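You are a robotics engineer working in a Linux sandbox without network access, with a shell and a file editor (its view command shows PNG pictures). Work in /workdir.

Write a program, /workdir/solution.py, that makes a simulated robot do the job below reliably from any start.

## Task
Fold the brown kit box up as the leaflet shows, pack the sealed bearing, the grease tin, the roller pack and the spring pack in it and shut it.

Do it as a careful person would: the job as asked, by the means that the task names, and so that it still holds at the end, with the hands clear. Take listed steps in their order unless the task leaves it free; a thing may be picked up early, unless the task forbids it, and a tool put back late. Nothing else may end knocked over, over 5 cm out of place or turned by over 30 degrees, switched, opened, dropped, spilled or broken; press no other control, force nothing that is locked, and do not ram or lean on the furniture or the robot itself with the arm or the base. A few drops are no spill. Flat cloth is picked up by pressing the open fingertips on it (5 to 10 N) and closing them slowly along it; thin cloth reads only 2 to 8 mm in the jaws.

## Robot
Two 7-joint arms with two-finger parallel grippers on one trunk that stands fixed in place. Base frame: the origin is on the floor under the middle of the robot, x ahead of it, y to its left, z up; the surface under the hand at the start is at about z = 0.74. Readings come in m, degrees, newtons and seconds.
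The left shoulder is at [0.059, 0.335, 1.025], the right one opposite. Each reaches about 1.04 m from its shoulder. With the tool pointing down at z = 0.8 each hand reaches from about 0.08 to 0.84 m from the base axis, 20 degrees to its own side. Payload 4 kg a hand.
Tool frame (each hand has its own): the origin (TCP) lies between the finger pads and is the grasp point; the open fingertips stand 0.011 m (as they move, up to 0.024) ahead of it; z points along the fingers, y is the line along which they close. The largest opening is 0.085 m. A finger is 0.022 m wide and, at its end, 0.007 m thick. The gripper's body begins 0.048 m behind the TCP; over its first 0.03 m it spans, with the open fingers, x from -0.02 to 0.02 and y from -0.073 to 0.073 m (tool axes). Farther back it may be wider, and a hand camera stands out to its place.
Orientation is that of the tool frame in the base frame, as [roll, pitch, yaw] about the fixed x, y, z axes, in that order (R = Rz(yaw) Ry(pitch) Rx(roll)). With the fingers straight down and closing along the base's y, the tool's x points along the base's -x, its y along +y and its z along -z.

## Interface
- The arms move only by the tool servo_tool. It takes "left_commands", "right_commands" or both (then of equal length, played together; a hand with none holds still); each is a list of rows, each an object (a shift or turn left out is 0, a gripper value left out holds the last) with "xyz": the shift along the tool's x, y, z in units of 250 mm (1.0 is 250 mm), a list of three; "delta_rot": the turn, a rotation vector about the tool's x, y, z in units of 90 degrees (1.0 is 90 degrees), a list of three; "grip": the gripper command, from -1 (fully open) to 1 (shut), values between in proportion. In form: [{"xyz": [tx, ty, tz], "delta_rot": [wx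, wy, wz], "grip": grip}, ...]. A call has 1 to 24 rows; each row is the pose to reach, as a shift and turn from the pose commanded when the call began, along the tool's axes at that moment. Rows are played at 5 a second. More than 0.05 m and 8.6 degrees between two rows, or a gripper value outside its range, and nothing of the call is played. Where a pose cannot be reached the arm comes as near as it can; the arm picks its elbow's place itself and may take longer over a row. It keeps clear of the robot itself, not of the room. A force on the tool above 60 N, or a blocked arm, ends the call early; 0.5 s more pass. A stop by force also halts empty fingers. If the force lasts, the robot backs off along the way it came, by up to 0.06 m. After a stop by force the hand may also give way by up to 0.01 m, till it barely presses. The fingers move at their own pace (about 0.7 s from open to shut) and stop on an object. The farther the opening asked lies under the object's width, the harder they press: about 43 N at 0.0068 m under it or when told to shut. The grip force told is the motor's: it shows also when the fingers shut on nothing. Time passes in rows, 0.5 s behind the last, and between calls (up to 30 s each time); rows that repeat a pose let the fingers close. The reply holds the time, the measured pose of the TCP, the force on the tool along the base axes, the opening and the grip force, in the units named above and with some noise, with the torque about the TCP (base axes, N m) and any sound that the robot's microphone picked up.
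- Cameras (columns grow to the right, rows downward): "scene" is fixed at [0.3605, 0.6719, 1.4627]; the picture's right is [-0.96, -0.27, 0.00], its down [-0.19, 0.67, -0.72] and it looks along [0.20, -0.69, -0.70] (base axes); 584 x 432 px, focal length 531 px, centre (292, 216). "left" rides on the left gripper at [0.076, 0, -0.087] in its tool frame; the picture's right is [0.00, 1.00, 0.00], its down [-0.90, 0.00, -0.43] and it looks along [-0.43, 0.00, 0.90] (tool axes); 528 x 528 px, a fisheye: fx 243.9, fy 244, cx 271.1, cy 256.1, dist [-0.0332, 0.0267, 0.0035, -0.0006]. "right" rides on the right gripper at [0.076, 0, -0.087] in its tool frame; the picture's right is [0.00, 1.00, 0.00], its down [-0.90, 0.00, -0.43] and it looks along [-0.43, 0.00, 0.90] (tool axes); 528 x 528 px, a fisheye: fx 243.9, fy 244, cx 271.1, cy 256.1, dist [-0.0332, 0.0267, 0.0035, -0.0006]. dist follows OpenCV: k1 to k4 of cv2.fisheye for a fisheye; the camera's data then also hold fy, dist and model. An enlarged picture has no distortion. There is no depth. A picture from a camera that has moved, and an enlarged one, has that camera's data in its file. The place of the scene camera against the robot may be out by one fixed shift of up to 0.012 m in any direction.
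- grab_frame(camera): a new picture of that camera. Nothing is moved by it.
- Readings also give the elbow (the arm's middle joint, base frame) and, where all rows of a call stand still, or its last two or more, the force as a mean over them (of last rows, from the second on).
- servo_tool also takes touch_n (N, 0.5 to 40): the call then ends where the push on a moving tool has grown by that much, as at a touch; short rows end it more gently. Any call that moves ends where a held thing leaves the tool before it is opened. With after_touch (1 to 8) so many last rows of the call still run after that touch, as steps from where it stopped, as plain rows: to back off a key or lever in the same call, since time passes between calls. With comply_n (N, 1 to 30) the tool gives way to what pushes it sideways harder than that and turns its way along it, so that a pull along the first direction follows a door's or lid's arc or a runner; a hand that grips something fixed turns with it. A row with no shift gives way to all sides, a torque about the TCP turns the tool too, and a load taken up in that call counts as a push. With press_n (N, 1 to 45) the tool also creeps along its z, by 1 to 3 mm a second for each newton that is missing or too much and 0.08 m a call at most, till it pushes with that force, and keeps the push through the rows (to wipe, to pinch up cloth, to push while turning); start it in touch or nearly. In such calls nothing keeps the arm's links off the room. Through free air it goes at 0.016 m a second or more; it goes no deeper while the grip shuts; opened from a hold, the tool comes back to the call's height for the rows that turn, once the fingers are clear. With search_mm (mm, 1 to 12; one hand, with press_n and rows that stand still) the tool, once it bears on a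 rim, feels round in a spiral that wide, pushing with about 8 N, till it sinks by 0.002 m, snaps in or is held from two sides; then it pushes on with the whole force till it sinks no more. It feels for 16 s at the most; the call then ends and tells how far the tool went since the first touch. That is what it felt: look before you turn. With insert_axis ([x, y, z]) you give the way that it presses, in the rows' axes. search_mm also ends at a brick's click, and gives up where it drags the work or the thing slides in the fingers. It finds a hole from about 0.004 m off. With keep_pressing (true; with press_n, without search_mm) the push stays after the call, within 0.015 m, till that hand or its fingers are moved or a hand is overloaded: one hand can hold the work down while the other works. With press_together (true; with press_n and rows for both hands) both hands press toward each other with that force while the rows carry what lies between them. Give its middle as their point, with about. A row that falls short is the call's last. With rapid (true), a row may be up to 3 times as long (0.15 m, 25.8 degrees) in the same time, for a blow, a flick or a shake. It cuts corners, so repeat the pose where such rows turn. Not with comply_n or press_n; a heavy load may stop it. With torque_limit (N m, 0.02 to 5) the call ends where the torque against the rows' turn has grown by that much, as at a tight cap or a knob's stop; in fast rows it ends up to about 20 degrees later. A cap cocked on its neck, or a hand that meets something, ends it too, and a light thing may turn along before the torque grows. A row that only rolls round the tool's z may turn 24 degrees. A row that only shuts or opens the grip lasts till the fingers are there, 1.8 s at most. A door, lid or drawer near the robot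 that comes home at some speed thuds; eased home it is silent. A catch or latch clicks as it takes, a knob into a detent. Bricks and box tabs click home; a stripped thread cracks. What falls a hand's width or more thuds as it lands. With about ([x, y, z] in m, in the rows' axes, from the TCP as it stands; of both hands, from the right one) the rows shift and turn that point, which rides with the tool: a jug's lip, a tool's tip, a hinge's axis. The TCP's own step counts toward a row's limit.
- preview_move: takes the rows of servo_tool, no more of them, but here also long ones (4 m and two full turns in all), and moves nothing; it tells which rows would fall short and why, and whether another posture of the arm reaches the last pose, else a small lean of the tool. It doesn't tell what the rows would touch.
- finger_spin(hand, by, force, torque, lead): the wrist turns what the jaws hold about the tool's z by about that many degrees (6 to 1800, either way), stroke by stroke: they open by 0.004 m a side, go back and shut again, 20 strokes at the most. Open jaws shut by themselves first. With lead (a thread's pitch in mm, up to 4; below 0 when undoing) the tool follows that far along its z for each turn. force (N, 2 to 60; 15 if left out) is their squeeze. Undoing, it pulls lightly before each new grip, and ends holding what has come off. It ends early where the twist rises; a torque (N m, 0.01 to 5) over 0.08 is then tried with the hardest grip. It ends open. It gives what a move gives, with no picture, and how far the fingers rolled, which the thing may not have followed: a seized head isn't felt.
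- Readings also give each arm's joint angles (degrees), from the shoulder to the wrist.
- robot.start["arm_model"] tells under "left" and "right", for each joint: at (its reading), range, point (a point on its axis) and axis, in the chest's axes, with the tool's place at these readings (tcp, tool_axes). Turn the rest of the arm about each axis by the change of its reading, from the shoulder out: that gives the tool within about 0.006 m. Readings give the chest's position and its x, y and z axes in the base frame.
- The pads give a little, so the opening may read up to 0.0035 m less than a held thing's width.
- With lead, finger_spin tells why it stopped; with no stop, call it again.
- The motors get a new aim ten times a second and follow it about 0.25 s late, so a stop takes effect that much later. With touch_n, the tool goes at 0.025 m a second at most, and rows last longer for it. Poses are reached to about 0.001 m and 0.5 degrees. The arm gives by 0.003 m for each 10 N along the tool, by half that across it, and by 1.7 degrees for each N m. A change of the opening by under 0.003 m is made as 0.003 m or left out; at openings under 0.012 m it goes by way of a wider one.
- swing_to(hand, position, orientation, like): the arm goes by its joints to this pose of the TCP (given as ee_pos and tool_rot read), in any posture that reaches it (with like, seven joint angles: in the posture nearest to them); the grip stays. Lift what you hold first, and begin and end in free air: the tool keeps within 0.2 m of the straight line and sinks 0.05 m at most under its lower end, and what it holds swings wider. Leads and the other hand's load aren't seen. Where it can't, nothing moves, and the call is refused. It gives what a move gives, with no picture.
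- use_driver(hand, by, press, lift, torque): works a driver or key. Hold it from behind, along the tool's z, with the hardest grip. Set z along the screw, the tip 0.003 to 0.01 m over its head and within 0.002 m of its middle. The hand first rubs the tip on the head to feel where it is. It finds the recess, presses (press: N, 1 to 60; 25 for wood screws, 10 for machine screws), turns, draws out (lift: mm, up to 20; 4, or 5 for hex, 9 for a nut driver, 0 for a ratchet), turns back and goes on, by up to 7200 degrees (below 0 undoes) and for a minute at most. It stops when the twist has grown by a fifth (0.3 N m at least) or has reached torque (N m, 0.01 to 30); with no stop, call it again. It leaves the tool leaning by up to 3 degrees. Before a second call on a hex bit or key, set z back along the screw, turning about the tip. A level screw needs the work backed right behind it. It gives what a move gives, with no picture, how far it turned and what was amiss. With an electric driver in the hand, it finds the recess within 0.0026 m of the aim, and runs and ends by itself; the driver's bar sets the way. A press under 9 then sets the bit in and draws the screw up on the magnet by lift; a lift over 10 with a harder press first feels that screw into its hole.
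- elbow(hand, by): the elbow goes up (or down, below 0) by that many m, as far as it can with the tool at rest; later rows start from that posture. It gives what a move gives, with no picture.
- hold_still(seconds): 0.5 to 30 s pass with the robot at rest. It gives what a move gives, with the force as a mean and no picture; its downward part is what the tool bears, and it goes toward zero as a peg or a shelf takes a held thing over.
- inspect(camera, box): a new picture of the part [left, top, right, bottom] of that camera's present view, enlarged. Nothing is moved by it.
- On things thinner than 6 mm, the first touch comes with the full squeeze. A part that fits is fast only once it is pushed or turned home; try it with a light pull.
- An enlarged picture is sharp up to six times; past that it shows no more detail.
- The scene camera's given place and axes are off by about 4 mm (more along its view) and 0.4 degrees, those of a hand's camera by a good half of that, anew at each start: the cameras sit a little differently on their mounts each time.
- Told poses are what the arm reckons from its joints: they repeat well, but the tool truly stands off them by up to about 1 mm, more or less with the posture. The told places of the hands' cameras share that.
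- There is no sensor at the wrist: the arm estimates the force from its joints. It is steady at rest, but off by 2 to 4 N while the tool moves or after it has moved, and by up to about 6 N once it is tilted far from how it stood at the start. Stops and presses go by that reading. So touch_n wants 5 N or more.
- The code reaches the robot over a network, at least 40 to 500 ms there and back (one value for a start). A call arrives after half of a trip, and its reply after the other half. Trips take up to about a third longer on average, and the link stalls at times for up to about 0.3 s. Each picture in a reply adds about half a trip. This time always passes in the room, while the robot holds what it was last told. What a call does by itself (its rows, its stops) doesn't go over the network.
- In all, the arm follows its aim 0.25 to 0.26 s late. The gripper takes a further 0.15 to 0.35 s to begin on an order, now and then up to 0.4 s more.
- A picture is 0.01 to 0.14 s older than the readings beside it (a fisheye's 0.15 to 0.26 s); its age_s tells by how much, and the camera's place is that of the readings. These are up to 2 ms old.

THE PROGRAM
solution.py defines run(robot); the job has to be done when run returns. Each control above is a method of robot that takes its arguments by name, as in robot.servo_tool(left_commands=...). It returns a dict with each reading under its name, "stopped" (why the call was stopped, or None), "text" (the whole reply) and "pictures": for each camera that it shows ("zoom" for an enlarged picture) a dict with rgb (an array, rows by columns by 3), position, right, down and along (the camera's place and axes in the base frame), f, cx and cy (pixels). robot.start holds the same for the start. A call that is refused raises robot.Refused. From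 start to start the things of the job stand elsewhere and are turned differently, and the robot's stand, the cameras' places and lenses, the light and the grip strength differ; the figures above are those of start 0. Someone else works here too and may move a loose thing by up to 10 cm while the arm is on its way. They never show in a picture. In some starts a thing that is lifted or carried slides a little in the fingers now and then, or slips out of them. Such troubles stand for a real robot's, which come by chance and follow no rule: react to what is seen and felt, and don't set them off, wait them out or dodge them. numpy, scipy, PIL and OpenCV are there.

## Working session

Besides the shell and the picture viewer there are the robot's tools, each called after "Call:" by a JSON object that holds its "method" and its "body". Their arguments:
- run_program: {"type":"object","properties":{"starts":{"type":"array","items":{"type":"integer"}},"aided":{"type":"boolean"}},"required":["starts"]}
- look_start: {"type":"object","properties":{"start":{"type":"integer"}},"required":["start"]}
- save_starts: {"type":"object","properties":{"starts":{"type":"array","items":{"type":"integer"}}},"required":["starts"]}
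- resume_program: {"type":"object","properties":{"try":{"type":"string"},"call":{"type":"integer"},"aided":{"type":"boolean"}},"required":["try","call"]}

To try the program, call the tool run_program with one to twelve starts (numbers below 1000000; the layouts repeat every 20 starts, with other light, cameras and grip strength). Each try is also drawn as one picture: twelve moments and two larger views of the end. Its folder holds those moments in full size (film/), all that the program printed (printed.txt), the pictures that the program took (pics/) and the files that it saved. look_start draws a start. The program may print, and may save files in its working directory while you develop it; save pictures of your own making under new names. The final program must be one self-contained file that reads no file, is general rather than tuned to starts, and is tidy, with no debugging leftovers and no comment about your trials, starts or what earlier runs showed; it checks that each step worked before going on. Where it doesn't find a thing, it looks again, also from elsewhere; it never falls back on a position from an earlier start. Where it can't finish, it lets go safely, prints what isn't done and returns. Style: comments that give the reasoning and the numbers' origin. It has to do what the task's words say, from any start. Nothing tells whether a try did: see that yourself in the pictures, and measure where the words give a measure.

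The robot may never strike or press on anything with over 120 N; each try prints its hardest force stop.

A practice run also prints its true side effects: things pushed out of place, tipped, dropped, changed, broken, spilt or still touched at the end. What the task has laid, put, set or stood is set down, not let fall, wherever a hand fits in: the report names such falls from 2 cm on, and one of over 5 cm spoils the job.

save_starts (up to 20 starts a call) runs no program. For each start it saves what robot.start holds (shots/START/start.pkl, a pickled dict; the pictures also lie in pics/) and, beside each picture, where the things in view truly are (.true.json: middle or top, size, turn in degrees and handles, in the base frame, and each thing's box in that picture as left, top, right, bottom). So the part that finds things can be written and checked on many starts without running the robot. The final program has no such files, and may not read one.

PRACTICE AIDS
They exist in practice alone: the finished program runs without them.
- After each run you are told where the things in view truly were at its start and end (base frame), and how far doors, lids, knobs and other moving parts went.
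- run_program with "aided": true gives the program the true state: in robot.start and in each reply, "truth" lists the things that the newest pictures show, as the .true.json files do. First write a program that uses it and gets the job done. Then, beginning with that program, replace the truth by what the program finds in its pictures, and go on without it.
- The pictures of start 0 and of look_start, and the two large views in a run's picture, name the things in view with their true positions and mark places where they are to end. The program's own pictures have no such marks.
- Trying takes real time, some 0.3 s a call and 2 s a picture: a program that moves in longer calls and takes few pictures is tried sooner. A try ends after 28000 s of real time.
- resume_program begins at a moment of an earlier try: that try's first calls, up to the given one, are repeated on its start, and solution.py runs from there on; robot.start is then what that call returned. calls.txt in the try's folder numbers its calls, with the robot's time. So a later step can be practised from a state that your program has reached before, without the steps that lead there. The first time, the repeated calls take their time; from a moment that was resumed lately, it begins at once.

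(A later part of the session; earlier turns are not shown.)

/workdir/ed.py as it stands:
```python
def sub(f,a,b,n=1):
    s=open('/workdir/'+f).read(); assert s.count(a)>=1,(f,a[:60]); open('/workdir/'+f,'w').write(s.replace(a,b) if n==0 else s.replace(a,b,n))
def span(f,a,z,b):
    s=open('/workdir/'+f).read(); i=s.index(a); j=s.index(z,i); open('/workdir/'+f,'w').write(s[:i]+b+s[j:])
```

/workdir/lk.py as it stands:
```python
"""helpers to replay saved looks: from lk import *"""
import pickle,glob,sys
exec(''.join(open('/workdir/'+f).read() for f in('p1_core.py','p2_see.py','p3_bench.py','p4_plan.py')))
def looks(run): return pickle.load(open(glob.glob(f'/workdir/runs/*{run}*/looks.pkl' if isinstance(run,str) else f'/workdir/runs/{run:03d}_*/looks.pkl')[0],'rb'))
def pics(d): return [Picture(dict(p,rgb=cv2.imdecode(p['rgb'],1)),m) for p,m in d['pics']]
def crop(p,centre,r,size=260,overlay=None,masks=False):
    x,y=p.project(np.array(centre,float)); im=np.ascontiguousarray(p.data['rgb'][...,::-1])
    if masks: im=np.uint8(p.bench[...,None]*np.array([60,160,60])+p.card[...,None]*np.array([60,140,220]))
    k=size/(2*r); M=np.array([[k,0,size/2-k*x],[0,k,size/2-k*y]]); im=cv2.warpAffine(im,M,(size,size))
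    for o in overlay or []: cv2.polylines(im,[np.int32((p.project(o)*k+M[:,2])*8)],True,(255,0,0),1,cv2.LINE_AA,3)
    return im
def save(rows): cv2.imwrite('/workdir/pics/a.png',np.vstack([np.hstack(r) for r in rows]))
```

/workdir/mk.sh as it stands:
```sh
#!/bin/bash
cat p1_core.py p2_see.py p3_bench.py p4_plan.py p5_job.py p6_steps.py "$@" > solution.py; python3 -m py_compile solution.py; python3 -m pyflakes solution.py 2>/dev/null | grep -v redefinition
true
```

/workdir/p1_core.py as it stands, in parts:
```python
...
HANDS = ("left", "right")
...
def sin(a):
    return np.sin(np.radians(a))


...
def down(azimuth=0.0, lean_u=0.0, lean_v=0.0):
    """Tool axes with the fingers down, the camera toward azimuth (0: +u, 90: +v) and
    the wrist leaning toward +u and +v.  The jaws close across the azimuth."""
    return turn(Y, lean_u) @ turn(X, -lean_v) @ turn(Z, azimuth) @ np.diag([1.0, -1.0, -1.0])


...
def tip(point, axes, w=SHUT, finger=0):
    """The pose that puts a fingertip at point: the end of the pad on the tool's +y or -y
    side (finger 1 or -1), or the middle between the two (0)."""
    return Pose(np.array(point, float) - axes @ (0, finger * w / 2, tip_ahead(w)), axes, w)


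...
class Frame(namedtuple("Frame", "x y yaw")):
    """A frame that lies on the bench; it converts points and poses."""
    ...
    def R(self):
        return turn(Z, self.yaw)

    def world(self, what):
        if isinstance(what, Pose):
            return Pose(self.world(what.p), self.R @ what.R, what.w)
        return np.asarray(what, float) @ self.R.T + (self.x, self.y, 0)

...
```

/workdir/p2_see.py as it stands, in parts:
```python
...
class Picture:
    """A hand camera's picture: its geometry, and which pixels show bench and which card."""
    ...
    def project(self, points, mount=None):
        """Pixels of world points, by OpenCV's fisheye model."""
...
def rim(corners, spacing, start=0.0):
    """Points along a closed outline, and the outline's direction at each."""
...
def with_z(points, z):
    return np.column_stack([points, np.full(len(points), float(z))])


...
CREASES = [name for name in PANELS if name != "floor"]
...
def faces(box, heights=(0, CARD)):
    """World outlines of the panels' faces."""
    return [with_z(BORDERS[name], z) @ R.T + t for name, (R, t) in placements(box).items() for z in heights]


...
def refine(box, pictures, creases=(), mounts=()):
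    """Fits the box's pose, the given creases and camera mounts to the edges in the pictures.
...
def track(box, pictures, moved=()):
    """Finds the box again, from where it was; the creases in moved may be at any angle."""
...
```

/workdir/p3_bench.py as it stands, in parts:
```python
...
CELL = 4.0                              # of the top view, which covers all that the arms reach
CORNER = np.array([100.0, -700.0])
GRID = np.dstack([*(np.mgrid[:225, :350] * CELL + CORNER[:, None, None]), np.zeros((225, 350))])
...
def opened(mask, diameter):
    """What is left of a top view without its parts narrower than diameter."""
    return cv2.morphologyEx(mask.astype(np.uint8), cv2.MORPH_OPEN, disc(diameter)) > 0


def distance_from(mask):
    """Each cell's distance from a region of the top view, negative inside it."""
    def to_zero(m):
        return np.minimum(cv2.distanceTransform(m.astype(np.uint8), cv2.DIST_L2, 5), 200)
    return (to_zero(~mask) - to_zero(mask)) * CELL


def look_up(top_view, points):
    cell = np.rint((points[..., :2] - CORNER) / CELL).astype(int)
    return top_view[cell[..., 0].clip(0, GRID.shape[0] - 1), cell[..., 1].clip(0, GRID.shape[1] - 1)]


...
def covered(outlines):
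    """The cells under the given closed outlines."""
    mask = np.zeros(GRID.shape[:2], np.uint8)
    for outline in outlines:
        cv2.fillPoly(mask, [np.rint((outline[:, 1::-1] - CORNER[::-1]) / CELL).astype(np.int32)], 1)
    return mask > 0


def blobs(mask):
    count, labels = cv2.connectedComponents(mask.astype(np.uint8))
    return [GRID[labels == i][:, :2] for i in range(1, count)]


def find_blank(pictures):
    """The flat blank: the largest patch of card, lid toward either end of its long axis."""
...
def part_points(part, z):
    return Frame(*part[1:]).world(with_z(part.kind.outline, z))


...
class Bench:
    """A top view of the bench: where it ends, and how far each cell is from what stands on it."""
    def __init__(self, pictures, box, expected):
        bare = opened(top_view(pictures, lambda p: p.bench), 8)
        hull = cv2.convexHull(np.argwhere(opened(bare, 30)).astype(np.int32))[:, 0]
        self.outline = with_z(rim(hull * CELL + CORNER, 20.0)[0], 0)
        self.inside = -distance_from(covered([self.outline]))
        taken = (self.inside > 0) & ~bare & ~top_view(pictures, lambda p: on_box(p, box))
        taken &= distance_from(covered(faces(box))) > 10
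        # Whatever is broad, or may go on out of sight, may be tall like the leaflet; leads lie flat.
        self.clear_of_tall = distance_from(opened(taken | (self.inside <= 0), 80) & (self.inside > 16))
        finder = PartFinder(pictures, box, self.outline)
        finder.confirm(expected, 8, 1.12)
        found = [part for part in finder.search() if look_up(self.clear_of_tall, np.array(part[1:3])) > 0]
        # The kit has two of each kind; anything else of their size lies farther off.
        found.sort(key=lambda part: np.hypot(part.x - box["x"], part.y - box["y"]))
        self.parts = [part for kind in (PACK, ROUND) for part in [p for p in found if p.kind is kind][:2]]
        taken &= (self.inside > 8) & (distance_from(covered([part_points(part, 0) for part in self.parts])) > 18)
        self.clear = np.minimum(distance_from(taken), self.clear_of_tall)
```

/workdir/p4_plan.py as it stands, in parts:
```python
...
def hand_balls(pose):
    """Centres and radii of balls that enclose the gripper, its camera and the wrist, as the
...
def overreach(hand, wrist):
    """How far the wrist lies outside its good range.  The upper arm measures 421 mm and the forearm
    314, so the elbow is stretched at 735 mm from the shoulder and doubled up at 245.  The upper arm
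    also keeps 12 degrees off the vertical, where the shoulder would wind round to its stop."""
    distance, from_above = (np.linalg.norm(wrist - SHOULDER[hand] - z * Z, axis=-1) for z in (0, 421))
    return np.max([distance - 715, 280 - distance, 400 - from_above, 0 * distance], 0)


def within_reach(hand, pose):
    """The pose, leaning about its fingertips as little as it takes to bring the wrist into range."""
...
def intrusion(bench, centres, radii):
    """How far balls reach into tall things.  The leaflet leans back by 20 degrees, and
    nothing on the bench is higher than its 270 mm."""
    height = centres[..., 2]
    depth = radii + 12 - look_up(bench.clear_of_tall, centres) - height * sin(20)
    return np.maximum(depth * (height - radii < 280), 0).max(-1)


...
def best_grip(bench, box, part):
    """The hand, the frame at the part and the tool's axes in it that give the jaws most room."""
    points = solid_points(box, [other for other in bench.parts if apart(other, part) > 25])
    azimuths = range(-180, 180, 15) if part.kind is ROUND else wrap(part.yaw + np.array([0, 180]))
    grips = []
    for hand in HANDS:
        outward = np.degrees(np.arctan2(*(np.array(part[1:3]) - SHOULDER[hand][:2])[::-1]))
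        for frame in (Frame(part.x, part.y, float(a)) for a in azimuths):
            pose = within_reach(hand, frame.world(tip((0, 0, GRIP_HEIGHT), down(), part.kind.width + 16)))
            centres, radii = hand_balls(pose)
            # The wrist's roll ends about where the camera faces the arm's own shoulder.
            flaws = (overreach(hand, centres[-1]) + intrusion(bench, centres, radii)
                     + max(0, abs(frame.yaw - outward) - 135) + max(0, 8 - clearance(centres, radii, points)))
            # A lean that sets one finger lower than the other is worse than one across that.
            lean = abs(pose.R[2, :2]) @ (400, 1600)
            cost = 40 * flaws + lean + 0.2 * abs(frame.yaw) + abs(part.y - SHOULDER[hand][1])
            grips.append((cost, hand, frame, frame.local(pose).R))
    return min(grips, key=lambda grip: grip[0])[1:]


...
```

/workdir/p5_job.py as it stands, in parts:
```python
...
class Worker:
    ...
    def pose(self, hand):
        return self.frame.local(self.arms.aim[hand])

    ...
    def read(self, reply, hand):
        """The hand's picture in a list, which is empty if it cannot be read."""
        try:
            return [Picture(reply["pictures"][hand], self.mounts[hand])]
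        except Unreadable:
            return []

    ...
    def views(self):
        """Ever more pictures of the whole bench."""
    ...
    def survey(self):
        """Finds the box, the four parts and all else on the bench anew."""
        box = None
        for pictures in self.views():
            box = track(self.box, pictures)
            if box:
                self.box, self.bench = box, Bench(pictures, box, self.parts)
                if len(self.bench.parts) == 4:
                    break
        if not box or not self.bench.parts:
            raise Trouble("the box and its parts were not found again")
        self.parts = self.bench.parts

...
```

View /workdir/runs/089_start117/film.png

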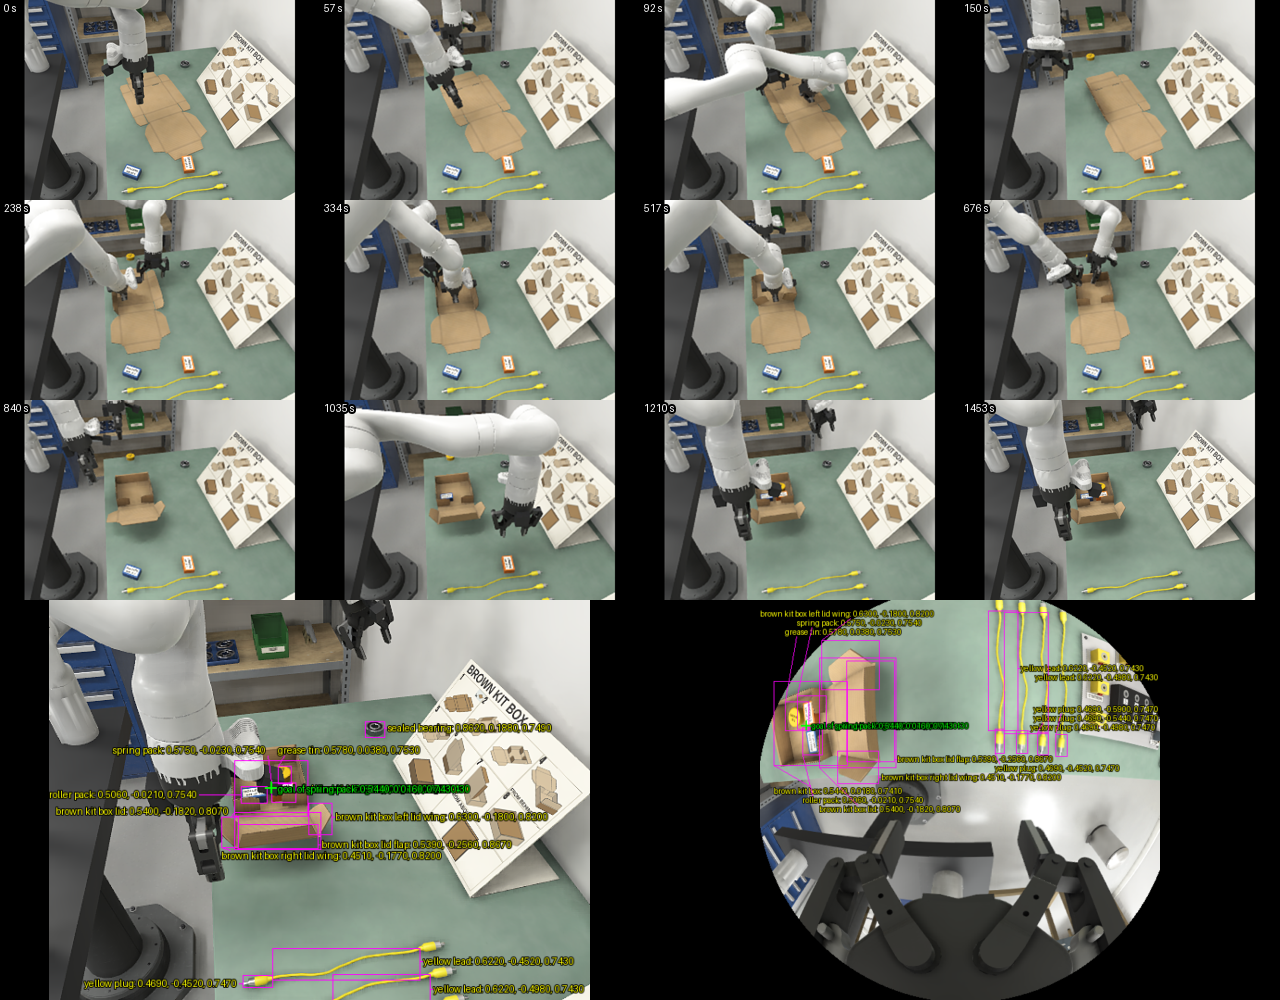

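```bash
cd /workdir; cp solution.py old/v089_solution.py; mkdir -p old/v089; cp p*.py old/v089/; ls runs/089_start117 | head; wc -l runs/089_start117/calls.txt; sed -n 440,500p runs/089_start117/calls.txt | cut -c1-220; cat mkres.py; cat dev.py
```

```text
calls.txt
film
film.png
pics
printed.txt
solution.py
584 runs/089_start117/calls.txt
440 1078.4 s servo_tool
441 1083.0 s servo_tool
442 1083.5 s grab_frame
443 1085.9 s servo_tool
444 1089.2 s servo_tool
445 1091.9 s servo_tool
446 1097.2 s servo_tool
447 1101.3 s servo_tool
448 1103.8 s servo_tool
449 1106.6 s servo_tool
450 1109.4 s servo_tool
451 1109.9 s grab_frame
452 1110.7 s grab_frame
453 1115.0 s servo_tool
454 1115.4 s grab_frame
455 1116.2 s grab_frame
456 1122.7 s servo_tool
457 1129.0 s servo_tool
458 1131.7 s servo_tool
459 1132.2 s grab_frame
460 1134.7 s servo_tool
461 1137.0 s servo_tool
462 1139.5 s servo_tool
463 1142.1 s servo_tool
464 1144.2 s servo_tool
465 1148.8 s servo_tool
466 1149.2 s grab_frame
467 1150.0 s grab_frame
468 1154.4 s servo_tool
469 1155.0 s grab_frame
470 1155.7 s grab_frame
471 1161.7 s servo_tool
472 1167.2 s servo_tool
473 1170.0 s servo_tool
474 1170.7 s grab_frame
475 1173.1 s servo_tool
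476 1175.5 s servo_tool
477 1178.0 s servo_tool
478 1180.6 s servo_tool
479 1183.0 s servo_tool
480 1187.7 s servo_tool
481 1188.2 s grab_frame
482 1189.0 s grab_frame
483 1194.0 s servo_tool
484 1194.6 s grab_frame
485 1195.5 s grab_frame
486 1202.0 s servo_tool
487 1207.5 s servo_tool
488 1209.6 s servo_tool
489 1210.1 s grab_frame
490 1212.6 s servo_tool
491 1215.0 s servo_tool
492 1217.4 s servo_tool
493 1220.3 s servo_tool
494 1222.4 s servo_tool
495 1226.2 s servo_tool
496 1226.8 s grab_frame
497 1227.5 s grab_frame
498 1231.8 s servo_tool
499 1232.3 s grab_frame
500 1233.1 s grab_frame
"""mkres.py RUN LOOK 'code' : builds a solution.py that resumes after that look (prints the call to resume at)"""
import sys,os,re,glob
from lk import *
run,k,code=sys.argv[1],int(sys.argv[2]),sys.argv[3]
d=looks(run)[k]; P=pics(d); box=track(d['box'],P,d['moved'])
call=[l for l in open(glob.glob(f'runs/*{run}*/log.txt')[0]) if l.startswith(f'#{k} ')][0].split()[1][1:]
open('/tmp/res.py','w').write(f'''
_TRACE=[]
_mv0=Arms.move
def _show(tag,cams=('scene',)):
    j=_J[0]
    for c in cams: j.robot.grab_frame(camera=c)
    t=_true(); F=j.frame
    _log('  T',tag,f"({{t['x']-F.x:.1f}},{{t['y']-F.y:.1f}},{{t['yaw']-F.yaw:.1f}})",' '.join(f"{{_AB[k]}}={{_T[k]['now']:.0f}}" for k in _TRACE if k in _T),*[f"{{h[0]}}{{(F.R.T@j.arms.force(h)).round().astype(int)}}" for h in HANDS])
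def _mv2(self,frame,**kw):
    n=max(len(kw[h]) for h in HANDS if h in kw)
    if not _TRACE or kw.get('step',35)>20: return _mv0(self,frame,**kw)
    for i in range(n):
        r=_mv0(self,frame,**dict(kw,**{{h:[kw[h][min(i,len(kw[h])-1)]] for h in HANDS if h in kw}})); _show(i)
    return r
Arms.move=_mv2
def _resumed(self):
    self.box={ {a:float(b) for a,b in box.items()} }
    self.mounts={ {h:[float(x) for x in p[1]] for h,p in zip(HANDS,d['pics'])} }
    self.mounts={{h:np.array(m) for h,m in self.mounts.items()}}
    self.place=self.frame; lid=["back wall","lid"]; front=["front wall","inner wall"]; _show('start',('left','right','scene'))
'''+''.join('    '+l+'\n' for l in code.split('\n'))+'Job.run=_resumed\n')
os.system('./mk.sh dev.py /tmp/res.py'); print('resume at call',call)


# ================= development hooks =================
import sys as _sys, pickle as _pickle, traceback as _tb, time as _time
_LOG=open('log.txt','w')
def _log(*a): print(*a,file=_LOG,flush=True)
_SHORT={'left side':'far side','right side':'near side','left front ear':'far front ear','right front ear':'near front ear','left back ear':'far back ear','right back ear':'near back ear','lid flap':'flap','left lid wing':'far wing','right lid wing':'near wing'}
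_AB={'far side':'Fs','near side':'Ns','far front ear':'Ff','near front ear':'Nf','far back ear':'Fb','near back ear':'Nb','front wall':'F','wall top':'T','inner wall':'I','back wall':'B','lid':'L','flap':'P','far wing':'Fw','near wing':'Nw'}
_AGE={}; _T={}; _LAST={}; _DATA=[]; _J=[]
def _where():
    return '/'.join(f'{f.name}' for f in _tb.extract_stack()[:-2] if f.name not in('run','<lambda>','insist','attempt','<module>','_mv','move','_run','<genexpr>','<listcomp>') and f.filename==_where.__code__.co_filename)
class _Robot:
    def __init__(s,r): s.r=r; s.start=r.start; s.Refused=r.Refused; s.n=0
    def __getattr__(s,k):
        def f(**kw):
            r=getattr(s.r,k)(**kw); s.n+=1
            t=r.get('truth')
            if k=='grab_frame' and t:
                for x in (t if isinstance(t,list) else t['things']):
                    n=x['name'].replace('brown kit box ',''); n=_SHORT.get(n,n); o=_T.get(n)
                    if o and 'centre' in x and 'lead' not in n and 'plug' not in n and 'now' not in x and np.hypot(*(np.array(o['centre'][:2])-x['centre'][:2]))>.012: _log('   moved',n,o['centre'],'->',x['centre'],'tilt',x.get('tilt'))
                    _T[n]=x; _AGE[n]=s.n
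            return r
        return f
def _true():
    b=_T.get('brown kit box')
    if not b: return None
    yaw=(b['yaw']%360)-180
    if 'back wall' in _T: a=-np.array(_T['back wall']['axis']); yaw=(yaw+np.degrees(np.arctan2(a[1],a[0])))/2
    return dict(x=b['centre'][0]*1000,y=b['centre'][1]*1000,yaw=yaw,**{k:_T[k]['now'] for k in CREASES if k in _T and _AGE[k]>_J[0].robot.n-8})
_track=track
def track(box,pictures,moved=()):
    t0=_time.process_time(); r=_track(box,pictures,moved); t=_true(); j=_J[0]
    _DATA.append(dict(box=dict(box),moved=list(moved),true=t,where=_where(),pics=[(dict(p.data,rgb=cv2.imencode('.png',p.data['rgb'])[1]),p.mount.copy()) for p in pictures]))
    o=f"#{len(_DATA)-1} c{j.robot.n} t{j.arms.reply['clock']:.0f} {_where()} "
    if r is None: o+='LOST '; r0=box
    else: r0=r
    o+=f"({r0['x']:.0f},{r0['y']:.0f},{r0['yaw']:.0f}) "
    if t:
        o+=f"err({r0['x']-t['x']:.1f},{r0['y']-t['y']:.1f},{r0['yaw']-t['yaw']:.1f}) "
        for k in CREASES:
            if k not in t and k in moved: o+=f'{_AB[k]}={r0[k]:.0f} '
            if k in t and (k in moved or abs(t[k]-_LAST.get(k,(0,0))[0])>4 or abs(r0[k]-_LAST.get(k,(0,0))[1])>4): o+=f"{_AB[k]}={r0[k]:.0f}/{t[k]:.0f} "; _LAST[k]=(t[k],r0[k])
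    else: o+=' '.join(f"{_AB[k]}={r0[k]:.0f}" for k in moved)
    _log(o); return r
_move=Arms.move
def _mv(self,frame,step=35.0,step_turn=7.0,**kw):
    paths={h:[frame.world(p) for p in kw[h]] for h in HANDS if h in kw}; rows=self.cut(paths,step,step_turn); g=999
    for k in range(len(next(iter(rows.values())))):
        (a,ra),(b,rb)=[hand_balls(rows[h][k] if h in rows else self.aim[h]) for h in HANDS]
        g=min(g,(np.linalg.norm(a[:,None]-b,axis=2)-ra[:,None]-rb).min())
    f=[x for x in _tb.extract_stack()[:-1] if x.name not in('move','jaws','lower','go','_mv2','travel')][-1]; w=f'{f.name}:{f.lineno}'
    if g<8: _log(f'   GAP {g:.0f} {w}')
    if g<-8: raise Trouble('gap')
    try: r=_move(self,frame,step,step_turn,**kw)
    except Missed: _log('   MISSED',w,(self.reply['stopped'] or [l for l in self.reply['text'].split('\n') if 'reach' in l][0][50:])[:110]); raise
    R=self.reply
    extra=[l for l in R['text'].split('\n') if l and not l.startswith(('stops so','left_','right_','chest','clock','left joints','right joints','truth'))]
    F=_J[0].frame if _J[0].box else WORLD
    print(f"c{_J[0].robot.n} {w}",*[f"{h[0]} p{F.local(self.measured(h).p+self.measured(h).R[:,2]*tip_ahead(self.measured(h).w)).round().astype(int)} lag{(F.R.T@self.lag(h)).round(1)} F{(F.R.T@self.force(h)).round().astype(int)} w{self.measured(h).w:.1f} q{np.round(R[h+'_joint angles']).astype(int).tolist()}".replace(", ",",") for h in paths],R['stopped'] or '',*extra,file=_MOVES,flush=True)
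    if R['stopped'] and not(kw.get('carrying') and kw.get('touch') and 'left the' not in R['stopped']): _log('   stop',w,R['stopped'][:70])
    for l in extra:
        if not l.startswith('stopped'): _log('   ',w,l[:110])
    return r
Arms.move=_mv
_MOVES=open('moves.txt','w')
_bp=best_place
def best_place(bench,now,stages):
    p=_bp(bench,now,stages); _log('   place',np.round(p),f'cost {place_cost(bench,now,p,stages):.0f}',[(q.kind.name[0],round(q.x),round(q.y)) for q in bench.parts]); return p
_carry=Worker.carry
def _c(self,part,target,floor=0.0):
    r=_carry(self,part,target,floor); _log('   carry',part.kind.name[0],np.round(part[1:]),'->',np.round(target),r); return r
Worker.carry=_c
_st=Worker.straighten
def _s(self):
    if self.box: _log('   STRAIGHTEN',[np.round(self.arms.reply[h+'_joint angles'][:3]).tolist() for h in HANDS])
    _st(self)
Worker.straighten=_s
_ji=Job.__init__
def _i(self,robot): _ji(self,robot); _J.append(self)
Job.__init__=_i
_run=run
def run(robot):
    try: _run(_Robot(robot))
    except Exception: _log(_tb.format_exc()); print(_tb.format_exc()[-600:])
    _pickle.dump(_DATA,open('looks.pkl','wb'))
```

```bash
cd /workdir; ls runs/089_start117/pics | tail -50 | tr '\n' ' '; ls runs | grep -E 'start(17|37|57|77|97|217)$'; python3 - <<'E'
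import json,glob
for s in (17,37,57,77,97):
    for f in sorted(glob.glob(f'shots/{s}/pics/*scene*.true.json'))[:1]:
        t=json.load(open(f)); t=t if isinstance(t,list) else t['things']
        print(s,[(x['name'],x['centre'][:2]) for x in t if 'bearing' in x['name'] or 'leaflet' in x['name']])
E
cat lk.py; cat mont.py
```

```text
571_left.json 571_left.png 572_right.json 572_right.png 574_left.json 574_left.png 575_right.json 575_right.png 580_left.json 580_left.png 587_left.json 587_left.png 588_right.json 588_right.png 590_left.json 590_left.png 591_right.json 591_right.png 595_left.json 595_left.png 602_left.json 602_left.png 603_right.json 603_right.png 606_left.json 606_left.png 607_right.json 607_right.png 611_left.json 611_left.png 618_left.json 618_left.png 619_right.json 619_right.png 621_left.json 621_left.png 622_right.json 622_right.png 626_left.json 626_left.png 634_left.json 634_left.png 635_right.json 635_right.png 637_left.json 637_left.png 638_right.json 638_right.png 642_left.json 642_left.png 061_start17
062_start17
077_start37
17 [('sealed bearing', [0.85, 0.191])]
37 [('sealed bearing', [0.85, 0.191])]
57 [('sealed bearing', [0.85, 0.191])]
77 [('sealed bearing', [0.85, 0.191])]
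97 [('sealed bearing', [0.85, 0.191])]
"""helpers to replay saved looks: from lk import *"""
import pickle,glob,sys
exec(''.join(open('/workdir/'+f).read() for f in('p1_core.py','p2_see.py','p3_bench.py','p4_plan.py')))
def looks(run): return pickle.load(open(glob.glob(f'/workdir/runs/*{run}*/looks.pkl' if isinstance(run,str) else f'/workdir/runs/{run:03d}_*/looks.pkl')[0],'rb'))
def pics(d): return [Picture(dict(p,rgb=cv2.imdecode(p['rgb'],1)),m) for p,m in d['pics']]
def crop(p,centre,r,size=260,overlay=None,masks=False):
    x,y=p.project(np.array(centre,float)); im=np.ascontiguousarray(p.data['rgb'][...,::-1])
    if masks: im=np.uint8(p.bench[...,None]*np.array([60,160,60])+p.card[...,None]*np.array([60,140,220]))
    k=size/(2*r); M=np.array([[k,0,size/2-k*x],[0,k,size/2-k*y]]); im=cv2.warpAffine(im,M,(size,size))
    for o in overlay or []: cv2.polylines(im,[np.int32((p.project(o)*k+M[:,2])*8)],True,(255,0,0),1,cv2.LINE_AA,3)
    return im
def save(rows): cv2.imwrite('/workdir/pics/a.png',np.vstack([np.hstack(r) for r in rows]))
import cv2,numpy as np,sys,glob
# mont.py run cols size [crop l,t,r,b] names...
run=glob.glob(f'runs/{int(sys.argv[1]):03d}_*')[0]; cols=int(sys.argv[2]); size=int(sys.argv[3]); a=sys.argv[4:]
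crop=None
if ',' in a[0]: crop=list(map(int,a[0].split(','))); a=a[1:]
fs=[]
for n in a: fs+=sorted(glob.glob(f'{run}/pics/{n}.png')+glob.glob(f'{run}/{n}.png'))
ims=[]
for f in fs:
    i=cv2.imread(f)
    if crop: i=i[crop[1]:crop[3],crop[0]:crop[2]]
    i=cv2.resize(i,(size,int(size*i.shape[0]/i.shape[1])),interpolation=cv2.INTER_AREA if size<i.shape[1] else cv2.INTER_CUBIC)
    cv2.putText(i,f.split('/')[-1][:-4],(3,14),0,.45,(0,0,255),1); ims.append(i)
H=max(i.shape[0] for i in ims)
ims=[cv2.copyMakeBorder(i,0,H-i.shape[0],0,0,0) for i in ims]
while len(ims)%cols: ims.append(ims[0]*0)
cv2.imwrite('pics/a.png',np.vstack([np.hstack(ims[k:k+cols]) for k in range(0,len(ims),cols)]))
```

```bash
cd /workdir; tail -25 runs/077_start37/log.txt | cut -c1-200; grep -n "carry\|go:\|set_down" runs/077_start37/moves.txt | tail -12 | cut -c1-260; ls runs/089_start117/pics | grep png | tail -64 | tr '\n' ' '
```

```text
#26 c374 t800 look (545,30,-1) err(0.3,1.1,-0.2) 
#27 c380 t808 pack/survey (546,29,-1) err(0.5,0.4,-0.3) Fw=47/47 
   carry p [ 488. -391.  -33.] -> [511.  -8.  -1.] True
   moved roller pack [0.49, -0.393, 0.751] -> [0.511, -0.009, 0.754] tilt 0
#28 c397 t852 pack/survey (546,29,-1) err(0.6,0.3,-0.3) 
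#29 c400 t858 pack/survey (546,29,-1) err(0.6,0.2,-0.3) 
   carry p [ 684. -402.   82.] -> [579.  -9.  -1.] True
   moved spring pack [0.686, -0.403, 0.751] -> [0.578, -0.01, 0.754] tilt 0
#30 c418 t908 pack/survey (546,30,-1) err(0.6,0.5,-0.3) 
   carry r [560. 322.   0.] -> [579.  51.  -1.] True
   moved grease tin [0.558, 0.323, 0.75] -> [0.579, 0.052, 0.753] tilt 0
#31 c434 t949 pack/survey (546,29,-1) err(0.5,0.4,-0.3) 
#32 c437 t955 pack/survey (545,29,-1) err(0.5,0.3,-0.3) 
   stop carry:1153 stopped in row 6 (left hand): the held thing left the tool; the comman
   carry r [848. 192.   0.] -> [513.  52.  -1.] False
   moved sealed bearing [0.85, 0.191, 0.749] -> [0.835, 0.186, 0.749] tilt 0
#33 c453 t992 pack/survey (545,29,-1) err(0.4,0.3,-0.3) 
   carry r [832. 186.   0.] -> [513.  52.  -1.] True
   moved sealed bearing [0.835, 0.186, 0.749] -> [0.509, 0.051, 0.752] tilt 0
#34 c469 t1032 pack/survey (545,29,-1) err(0.5,0.4,-0.2) 
#35 c472 t1040 look (545,30,-1) err(0.1,1.2,-0.2) 
#36 c482 t1063 look (546,31,-1) err(0.7,1.9,-0.2) B=41 L=19/19 P=44/53 
#37 c493 t1089 look (545,29,-1) err(0.8,0.0,-0.3) B=85 L=66/66 P=53/53 Fw=91/87 Nw=84/87 Nb=90/91 
#38 c506 t1112 look (545,29,-1) err(0.7,0.3,-0.4) B=90 L=81/81 P=78/95 
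#39 c517 t1131 look (544,30,-1) err(-0.7,0.9,-0.4) B=90 L=91/91 P=78/90 
338:c442 carry:1147 l p[305 166  47] lag[0.4 1.  1.6] F[ 2 -1  1] w66.8 q[5,74,-25,28,27,64,43] 
339:c443 carry:1148 l p[304 166  15] lag[0.2 0.9 1.3] F[ 1 -1  2] w66.8 q[5,76,-25,29,27,61,42] 
340:c444 carry:1148 l p[305 165  12] lag[-0.1  0.4  2. ] F[ 1 -3  2] w51.2 q[5,76,-25,29,27,61,42] 
341:c445 carry:1153 l p[274 153  96] lag[0. 0. 0.] F[ 0 -1  1] w39.6 q[5,64,-25,40,28,62,32] stopped in row 6 (left hand): the held thing left the tool; the commanded pose is now the measured one stopped in row 6 (left hand): the held thing left the tool; the 
342:c446 carry:1160 l p[273 153  98] lag[-0.1  0.3 -1.3] F[ 1 -1  1] w59.6 q[5,64,-25,40,28,62,32] 
347:c455 carry:1140 l p[284 161 179] lag[-0.5 -0.2 -1.6] F[ 1 -1  0] w66.0 q[6,61,-17,30,16,71,-46] 
348:c457 carry:1147 l p[290 161  45] lag[-0.4 -0.3 -0.5] F[ 0 -1  2] w66.0 q[7,72,-15,30,16,64,-45] 
349:c458 carry:1148 l p[289 161  10] lag[-0.9 -0.1 -1.7] F[ 1 -2  2] w66.0 q[7,75,-15,28,16,63,-45] 
350:c459 carry:1148 l p[290 161   7] lag[-0.8  0.1 -1.1] F[ 1 -3  2] w53.2 q[7,75,-15,28,16,64,-45] 
351:c460 carry:1153 l p[-34  22  92] lag[-0.7 -0.1 -1.1] F[1 1 0] w53.2 q[13,37,-25,100,23,35,-49] 
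352:c461 set_down:1136 l p[-34  23  19] lag[0. 0. 0.] F[ 0 -2  3] w53.2 q[17,44,-19,103,26,24,-52] stopped in row 3 (left hand): the force on the tool changed by as much as was asked; the commanded pose now lies on the row's line, as far along as the tool got 
353:c462 carry:1160 l p[-34  23  20] lag[ 0.  -0.1  0.2] F[ 1 -2  3] w59.2 q[18,44,-19,103,26,24,-52] 
440_left.png 441_right.png 452_left.png 453_right.png 455_left.png 456_right.png 458_left.png 459_right.png 462_right.png 473_left.png 474_right.png 476_left.png 477_right.png 481_right.png 492_left.png 493_right.png 495_left.png 496_right.png 499_left.png 509_left.png 510_right.png 512_left.png 513_right.png 517_left.png 525_left.png 526_right.png 528_left.png 529_right.png 533_left.png 540_left.png 541_right.png 543_left.png 544_right.png 549_left.png 556_left.png 557_right.png 559_left.png 560_right.png 564_left.png 571_left.png 572_right.png 574_left.png 575_right.png 580_left.png 587_left.png 588_right.png 590_left.png 591_right.png 595_left.png 602_left.png 603_right.png 606_left.png 607_right.png 611_left.png 618_left.png 619_right.png 621_left.png 622_right.png 626_left.png 634_left.png 635_right.png 637_left.png 638_right.png 642_left.png 
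```

```bash
cd /workdir; ls runs/089_start117/pics | grep png | head -14 | tr '\n' ' '; cat runs/089_start117/pics/517_left.json | head -c 700; echo; cat > ua.py <<'E'
"""helpers for unaided runs: from ua import *"""
from lk import *
import json,os
def upic(run,name,mount):
    f=glob.glob(f'/workdir/runs/*{run}*/pics/{name}*.json')[0]; d=json.load(open(f))
    d['rgb']=np.ascontiguousarray(cv2.imread(f[:-5]+'.png')[...,::-1]); return Picture(d,mount)
def names(run): return sorted(os.path.basename(f)[:-4] for f in glob.glob(f'/workdir/runs/*{run}*/pics/*.png') if 'scene' not in f)
def calibrate(run):
    M={h:np.zeros(6) for h in HANDS}; P=[upic(run,n,M[n.split('_')[1]]) for n in names(run)[:10]]
    b=find_blank(P); b,s=refine(b,P,mounts=list(M.values())); return M,b,s
E
python3 - <<'E'
from ua import *
run='089_start117'
M,b,s=calibrate(run); print(M,s,b['x'],b['y'],b['yaw'])
box=dict(b,x=544,y=17,yaw=-1); 
for k in CREASES: box[k]=90.
box.update({'back wall':30,'lid':0,'flap':52,'far wing':47,'near wing':47})
for ns in (('509_left','510_right','512_left','513_right'),('525_left','526_right','528_left','529_right'),('540_left','541_right','543_left','544_right'),('634_left','635_right','637_left','638_right')):
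    P=[upic(run,n,M[n.split('_')[1]]) for n in ns]
    bx=track(box,P); B=Bench(P,bx,[]); print([(q.kind.name[0],round(q.x),round(q.y)) for q in B.parts])
    part=max(B.parts,key=lambda q:q.x); h,g,ax=best_grip(B,bx,part); print(h,g,ax.round(2)[2], look_up(B.clear_of_tall,np.array(part[1:3])))
pickle.dump((M,bx),open('/tmp/s117.pkl','wb'))
rows=[[crop(upic(run,n,M['left']),(855,190,10),90,300) for n in ('517_left','533_left','549_left','642_left')]]
save(rows)
E
```

```text
000_left.png 000_right.png 000_scene.png 006_left.png 007_right.png 010_left.png 011_right.png 013_left.png 014_right.png 017_left.png 018_right.png 021_left.png 022_right.png 025_left.png {"position": [0.7874, 0.1305, 1.0196], "right": [-0.9062, 0.247, -0.3432], "down": [0.0825, 0.8994, 0.4293], "along": [0.4147, 0.3607, -0.8354], "f": 243.9, "cx": 271.1, "cy": 256.1, "fy": 244.0, "dist": [-0.0332, 0.0267, 0.0035, -0.0006], "model": "fisheye", "age_s": 0.233}
{'left': array([ 3.04800387,  0.21379358, -1.36160337,  0.11790428,  0.07519463,
        0.03192347]), 'right': array([ 3.77242892,  0.54839205, -9.82330364,  0.06984606, -0.36617343,
       -0.02226389])} 2376 630.4566951760836 -30.667885033400605 13.099425734343873
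[('p', 576, -21), ('p', 506, -24), ('r', 579, 38), ('r', 844, 200)]
left Frame(x=np.float64(844.0), y=np.float64(200.0), yaw=-105.0) [-0.02 -0.26 -0.97] 20.7876
[('p', 577, -24), ('p', 506, -22), ('r', 578, 38), ('r', 848, 203)]
left Frame(x=np.float64(848.0), y=np.float64(203.0), yaw=-105.0) [-0.03 -0.27 -0.96] 16.0
[('p', 577, -24), ('p', 506, -22), ('r', 578, 38), ('r', 852, 200)]
left Frame(x=np.float64(852.0), y=np.float64(200.0), yaw=-75.0) [ 0.12 -0.27 -0.96] 28.0
[('p', 576, -22), ('p', 506, -24), ('r', 578, 38), ('r', 852, 197)]
left Frame(x=np.float64(852.0), y=np.float64(197.0), yaw=-75.0) [ 0.12 -0.27 -0.96] 32.0
```

View /workdir/pics/a.png

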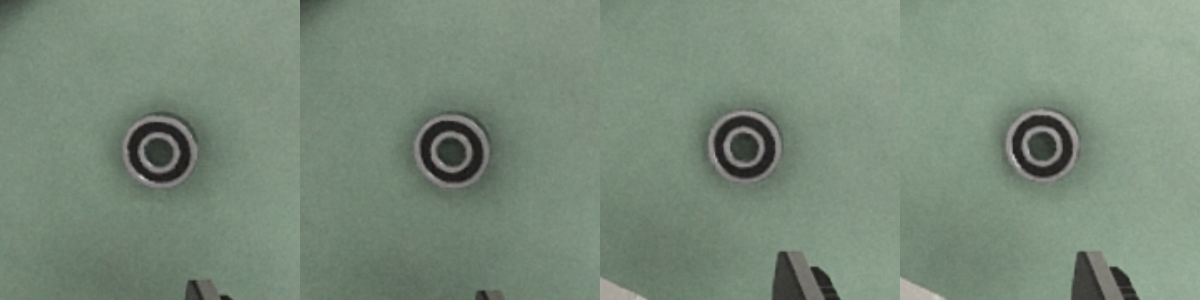

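```bash
cd /workdir; python3 - <<'E'
from ua import *
run='089_start117'
M,bx=pickle.load(open('/tmp/s117.pkl','rb'))
P=[upic(run,n,M[n.split('_')[1]]) for n in ('509_left','510_right','512_left','513_right')]
B=Bench(P,bx,[]); part=max(B.parts,key=lambda q:q.x)
for a in range(-135,136,15):
    fr=Frame(part.x,part.y,float(a)); pose=within_reach('left',fr.world(tip((0,0,5),down(),66))); c,r=hand_balls(pose)
    h=c[:,2]; d=(r+12-look_up(B.clear_of_tall,c)-h*sin(20))
    print(a,pose.R[2].round(2),round(overreach('left',c[-1])),round(intrusion(B,c,r)),d.argmax(),c[d.argmax()].round())
rgb=np.zeros(GRID.shape[:2]+(3,),np.uint8)
ims=[]
for p in P[:4:2]:
    px=p.project(GRID).astype(np.float32); im=cv2.remap(np.ascontiguousarray(p.data['rgb'][...,::-1]),px,None,cv2.INTER_LINEAR); ims.append(im)
m=np.zeros_like(ims[0]); m[B.inside>0]=(90,160,90); m[B.clear_of_tall<=0]=(0,0,200)
for q in B.parts: m[covered([part_points(q,0)])]=(255,255,255)
ims.append(m)
cv2.imwrite('pics/a.png',np.hstack([cv2.resize(i[::-1,::-1][:,:250],None,fx=1.7,fy=1.7) for i in ims]))
E
```

```text
-135 [-0.15 -0.21 -0.97] 0 6 10 [821. 229.   5.]
-120 [-0.09 -0.24 -0.97] 0 1 5 [832. 242. 134.]
-105 [-0.02 -0.26 -0.97] 0 0 10 [809. 214.   2.]
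-90 [ 0.04 -0.26 -0.97] 0 0 18 [878. 206.  21.]
-75 [ 0.11 -0.24 -0.97] 0 7 18 [875. 215.  20.]
-60 [ 0.17 -0.2  -0.97] 0 18 18 [870. 223.  18.]
-45 [ 0.21 -0.15 -0.97] 0 25 18 [864. 230.  16.]
-30 [ 0.24 -0.09 -0.97] 0 34 18 [856. 234.  14.]
-15 [ 0.26 -0.02 -0.97] 0 34 20 [856. 234.  14.]
0 [ 0.26  0.04 -0.97] 0 32 20 [847. 237.  11.]
15 [ 0.24  0.11 -0.97] 0 25 20 [838. 237.   9.]
30 [ 0.2   0.17 -0.97] 0 21 20 [829. 234.   7.]
45 [ 0.15  0.21 -0.97] 0 26 3 [870. 263. 131.]
60 [ 0.09  0.24 -0.97] 0 39 3 [854. 276. 126.]
75 [ 0.02  0.26 -0.97] 0 24 3 [835. 284. 120.]
90 [-0.04  0.26 -0.97] 0 8 3 [815. 287. 115.]
105 [-0.11  0.24 -0.97] 0 7 12 [875. 215.  20.]
120 [-0.17  0.2  -0.97] 0 18 12 [870. 223.  18.]
135 [-0.21  0.15 -0.97] 0 25 12 [864. 230.  16.]
```

View /workdir/pics/a.png

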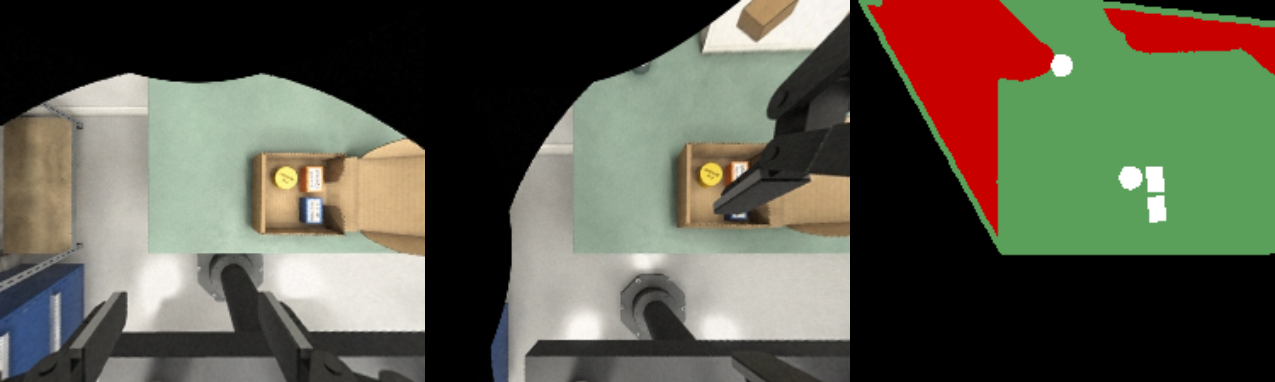

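```bash
cd /workdir; python3 - <<'E'
from ed import *
sub('p3_bench.py','''        hull = cv2.convexHull(np.argwhere(opened(bare, 30)).astype(np.int32))[:, 0]
        self.outline = with_z(rim(hull * CELL + CORNER, 20.0)[0], 0)
''','''        broad = opened(bare, 30)
        # Green things in the room lie apart from the ground that joins the box.
        ground = max(blobs(distance_from(broad | covered(faces(box))) < 50), key=len)
        hull = cv2.convexHull(ground[look_up(broad, ground)].astype(np.float32))[:, 0]
        self.outline = with_z(rim(hull, 20.0)[0], 0)
''')
sub('p4_plan.py','''            # A lean that sets one finger lower than the other is worse than one across that.
            lean = abs(pose.R[2, :2]) @ (400, 1600)
''','''            # A lean that sets one finger lower than the other is worse than one across that;
            # from 8 mm on, the upper pad has too little of the part's side left.
            lean = abs(pose.R[2, :2]) @ (400, 1600)
            flaws += 4 * max(0, abs(pose.R[2, 1]) * part.kind.width - 8)
''')
sub('p5_job.py','''                if len(self.bench.parts) == 4:
                    break
''','''                # Unseen ground counts as taken, so a part that seems hemmed in is worth more views.
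                room = [look_up(self.bench.clear_of_tall, np.array(part[1:3])) for part in self.bench.parts]
                if len(room) == 4 and min(room) > 80:
                    break
''')
E
cat > /tmp/t_hull.py <<'E'
import sys; sys.path.insert(0,'/workdir')
from lk import *
from multiprocessing import Pool
old={}; exec(''.join(open('/workdir/old/v089/'+f).read() for f in('p1_core.py','p2_see.py','p3_bench.py','p4_plan.py')),old)
def one(run):
    out=[]; L=pickle.load(open(run+'/looks.pkl','rb')); S=[i for i,d in enumerate(L) if d['where'].endswith('survey') and len(d['pics'])==4]
    pk=[i for i in S if 'pack' in L[i]['where']]
    for i in S[:1]+pk[:1]:
        d=L[i]; P=pics(d); b=track(d['box'],P)
        if not b: continue
        B=Bench(P,b,[]); O=old['Bench'](P,b,[])
        s=f"{run[-12:]} #{i} area {(O.inside>0).sum()}->{(B.inside>0).sum()} n {len(O.parts)}->{len(B.parts)} room {[int(look_up(B.clear_of_tall,np.array(q[1:3]))) for q in B.parts]}"
        s+=' lean '+str([round(abs(best_grip(B,b,q)[2][2,1])*q.kind.width) for q in B.parts])
        out.append(s)
    return out
runs=sorted(glob.glob('/workdir/runs/086_*')+glob.glob('/workdir/runs/077_*')+glob.glob('/workdir/runs/073_*'))
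runs=[r for r in runs if glob.glob(r+'/looks.pkl')]
with Pool(8) as p:
    for o in p.map(one,runs): print(*o,sep='\n')
E
nproc; time python3 /tmp/t_hull.py
```

```text
2
/073_start21 #0 area 30956->30956 n 4->4 room [109, 211, 153, 318] lean [0, 0, 0, 0]
/073_start21 #27 area 30725->30725 n 4->4 room [107, 135, 320, 153] lean [0, 0, 0, 0]
/073_start24 #0 area 48946->45763 n 4->4 room [355, 190, 16, 189] lean [0, 0, 0, 0]
/073_start26 #0 area 35505->35505 n 4->4 room [308, 249, 371, 75] lean [0, 0, 0, 0]
/073_start26 #27 area 35622->35622 n 4->4 room [174, 249, 368, 76] lean [0, 0, 0, 0]
/073_start30 #0 area 38022->35985 n 4->4 room [240, 113, 254, 163] lean [0, 0, 0, 0]
/073_start30 #26 area 38034->36086 n 4->4 room [114, 99, 254, 163] lean [0, 0, 0, 0]
/073_start32 #0 area 37193->37193 n 4->4 room [87, 144, 343, 61] lean [0, 0, 0, 0]
/073_start32 #30 area 37072->37072 n 4->4 room [90, 143, 339, 58] lean [0, 0, 0, 0]
/073_start36 #0 area 34655->34655 n 4->4 room [287, 242, 393, 160] lean [0, 0, 0, 0]
/073_start36 #25 area 34764->34764 n 4->4 room [287, 242, 393, 160] lean [0, 0, 0, 0]
/073_start40 #0 area 35856->35856 n 4->4 room [119, 236, 281, 371] lean [0, 0, 0, 0]
/073_start40 #27 area 35904->35904 n 4->4 room [123, 240, 375, 185] lean [0, 0, 0, 0]
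/073_start43 #0 area 37257->37257 n 4->4 room [303, 207, 97, 367] lean [0, 0, 0, 0]
/073_start43 #27 area 37023->37023 n 4->4 room [207, 251, 364, 95] lean [0, 0, 0, 0]
/073_start65 #0 area 36368->36368 n 3->3 room [372, 215, 312] lean [0, 0, 0]
/073_start65 #32 area 36443->36443 n 4->4 room [22, 8, 214, 312] lean [0, 0, 0, 0]
/073_start68 #0 area 37707->37707 n 4->4 room [353, 87, 334, 54] lean [0, 0, 0, 0]
/073_start68 #28 area 37793->37793 n 4->4 room [89, 239, 334, 54] lean [0, 0, 0, 0]
/073_start71 #0 area 38041->38041 n 4->4 room [271, 84, 311, 111] lean [0, 0, 0, 0]
/073_start71 #32 area 37930->37930 n 3->3 room [82, 308, 108] lean [0, 0, 0]
/073_start75 #0 area 36029->36029 n 4->4 room [123, 47, 292, 16] lean [0, 0, 0, 2]
/073_start75 #25 area 35918->35918 n 4->4 room [127, 51, 292, 14] lean [0, 0, 0, 2]
/077_start22 #0 area 42126->42126 n 4->4 room [283, 107, 124, 352] lean [2, 0, 0, 0]
/077_start22 #24 area 41996->41996 n 4->4 room [283, 110, 122, 351] lean [2, 0, 0, 0]
/077_start24 #0 area 48772->45632 n 4->4 room [355, 188, 16, 189] lean [0, 0, 0, 0]
/077_start24 #30 area 48943->45803 n 4->4 room [355, 125, 191, 16] lean [0, 0, 0, 0]
/077_start34 #0 area 34402->34402 n 4->4 room [395, 258, 324, 128] lean [0, 0, 0, 0]
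/077_start34 #27 area 34369->34369 n 4->4 room [365, 274, 320, 128] lean [0, 0, 0, 0]
/077_start37 #0 area 36720->36720 n 3->3 room [138, 256, 248] lean [0, 0, 0]
/077_start37 #27 area 36677->36677 n 3->3 room [256, 143, 251] lean [0, 0, 0]
/077_start39 #0 area 47549->44607 n 4->4 room [388, 81, 285, 386] lean [0, 0, 0, 0]
/077_start39 #26 area 44613->44613 n 4->4 room [388, 89, 285, 390] lean [0, 0, 0, 0]
/077_start49 #0 area 42087->42087 n 4->4 room [121, 265, 303, 113] lean [0, 0, 0, 0]
/077_start49 #26 area 42103->42103 n 4->4 room [98, 265, 303, 115] lean [0, 0, 0, 0]
/077_start59 #0 area 48017->45012 n 4->4 room [392, 81, 289, 390] lean [0, 0, 0, 0]
/077_start59 #25 area 48148->44972 n 4->4 room [392, 77, 289, 390] lean [0, 0, 0, 0]
/077_start84 #0 area 44918->44918 n 4->4 room [351, 191, 12, 189] lean [0, 0, 0, 0]
/077_start84 #26 area 45138->45138 n 4->4 room [351, 131, 446, 339] lean [0, 0, 0, 0]
086_start105 #0 area 35247->35247 n 4->4 room [377, 277, 213, 311] lean [0, 0, 0, 0]
086_start105 #28 area 35263->35263 n 4->4 room [192, 25, 215, 314] lean [0, 0, 0, 0]
086_start200 #0 area 36751->36751 n 4->4 room [119, 239, 256, 353] lean [0, 0, 0, 0]
086_start200 #27 area 36779->36779 n 4->4 room [118, 239, 353, 216] lean [0, 0, 0, 0]
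086_start201 #0 area 31611->31611 n 4->4 room [103, 206, 157, 321] lean [0, 0, 0, 0]
086_start201 #28 area 31369->31369 n 4->4 room [104, 207, 154, 343] lean [0, 0, 0, 0]
086_start202 #0 area 41605->41605 n 4->4 room [279, 104, 125, 352] lean [2, 0, 0, 0]
086_start202 #28 area 41523->41523 n 4->4 room [279, 105, 122, 348] lean [2, 0, 0, 0]
086_start203 #0 area 36858->36858 n 4->4 room [302, 212, 93, 363] lean [0, 0, 0, 0]
086_start204 #0 area 46193->46193 n 4->4 room [355, 193, 12, 186] lean [0, 0, 0, 0]
086_start204 #26 area 46181->46181 n 4->4 room [355, 131, 192, 16] lean [0, 0, 0, 0]
086_start206 #0 area 35824->35824 n 4->4 room [304, 248, 375, 85] lean [0, 0, 0, 0]
086_start206 #27 area 35760->35760 n 4->4 room [179, 248, 375, 87] lean [0, 0, 0, 0]
086_start207 #0 area 42110->38808 n 4->4 room [179, 321, 405, 136] lean [0, 0, 0, 0]
086_start207 #26 area 42069->38894 n 3->3 room [322, 219, 136] lean [0, 0, 0]
086_start208 #0 area 37423->37423 n 4->4 room [357, 67, 332, 48] lean [0, 1, 0, 0]
086_start208 #26 area 37392->37392 n 4->4 room [70, 250, 335, 55] lean [0, 0, 0, 0]
086_start209 #0 area 41551->41551 n 4->4 room [120, 263, 303, 115] lean [0, 0, 0, 0]
086_start209 #26 area 41328->41328 n 4->4 room [115, 265, 303, 111] lean [0, 0, 0, 0]
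086_start210 #0 area 36083->36083 n 4->4 room [236, 117, 252, 165] lean [0, 0, 0, 0]
086_start210 #25 area 36297->36297 n 4->4 room [122, 100, 251, 163] lean [0, 0, 0, 0]
086_start211 #0 area 38465->38465 n 4->4 room [272, 82, 307, 108] lean [0, 0, 0, 0]
086_start211 #31 area 38382->38382 n 3->3 room [82, 309, 107] lean [0, 0, 0]
real	2m56.464s
user	5m24.672s
sys	0m2.380s
```

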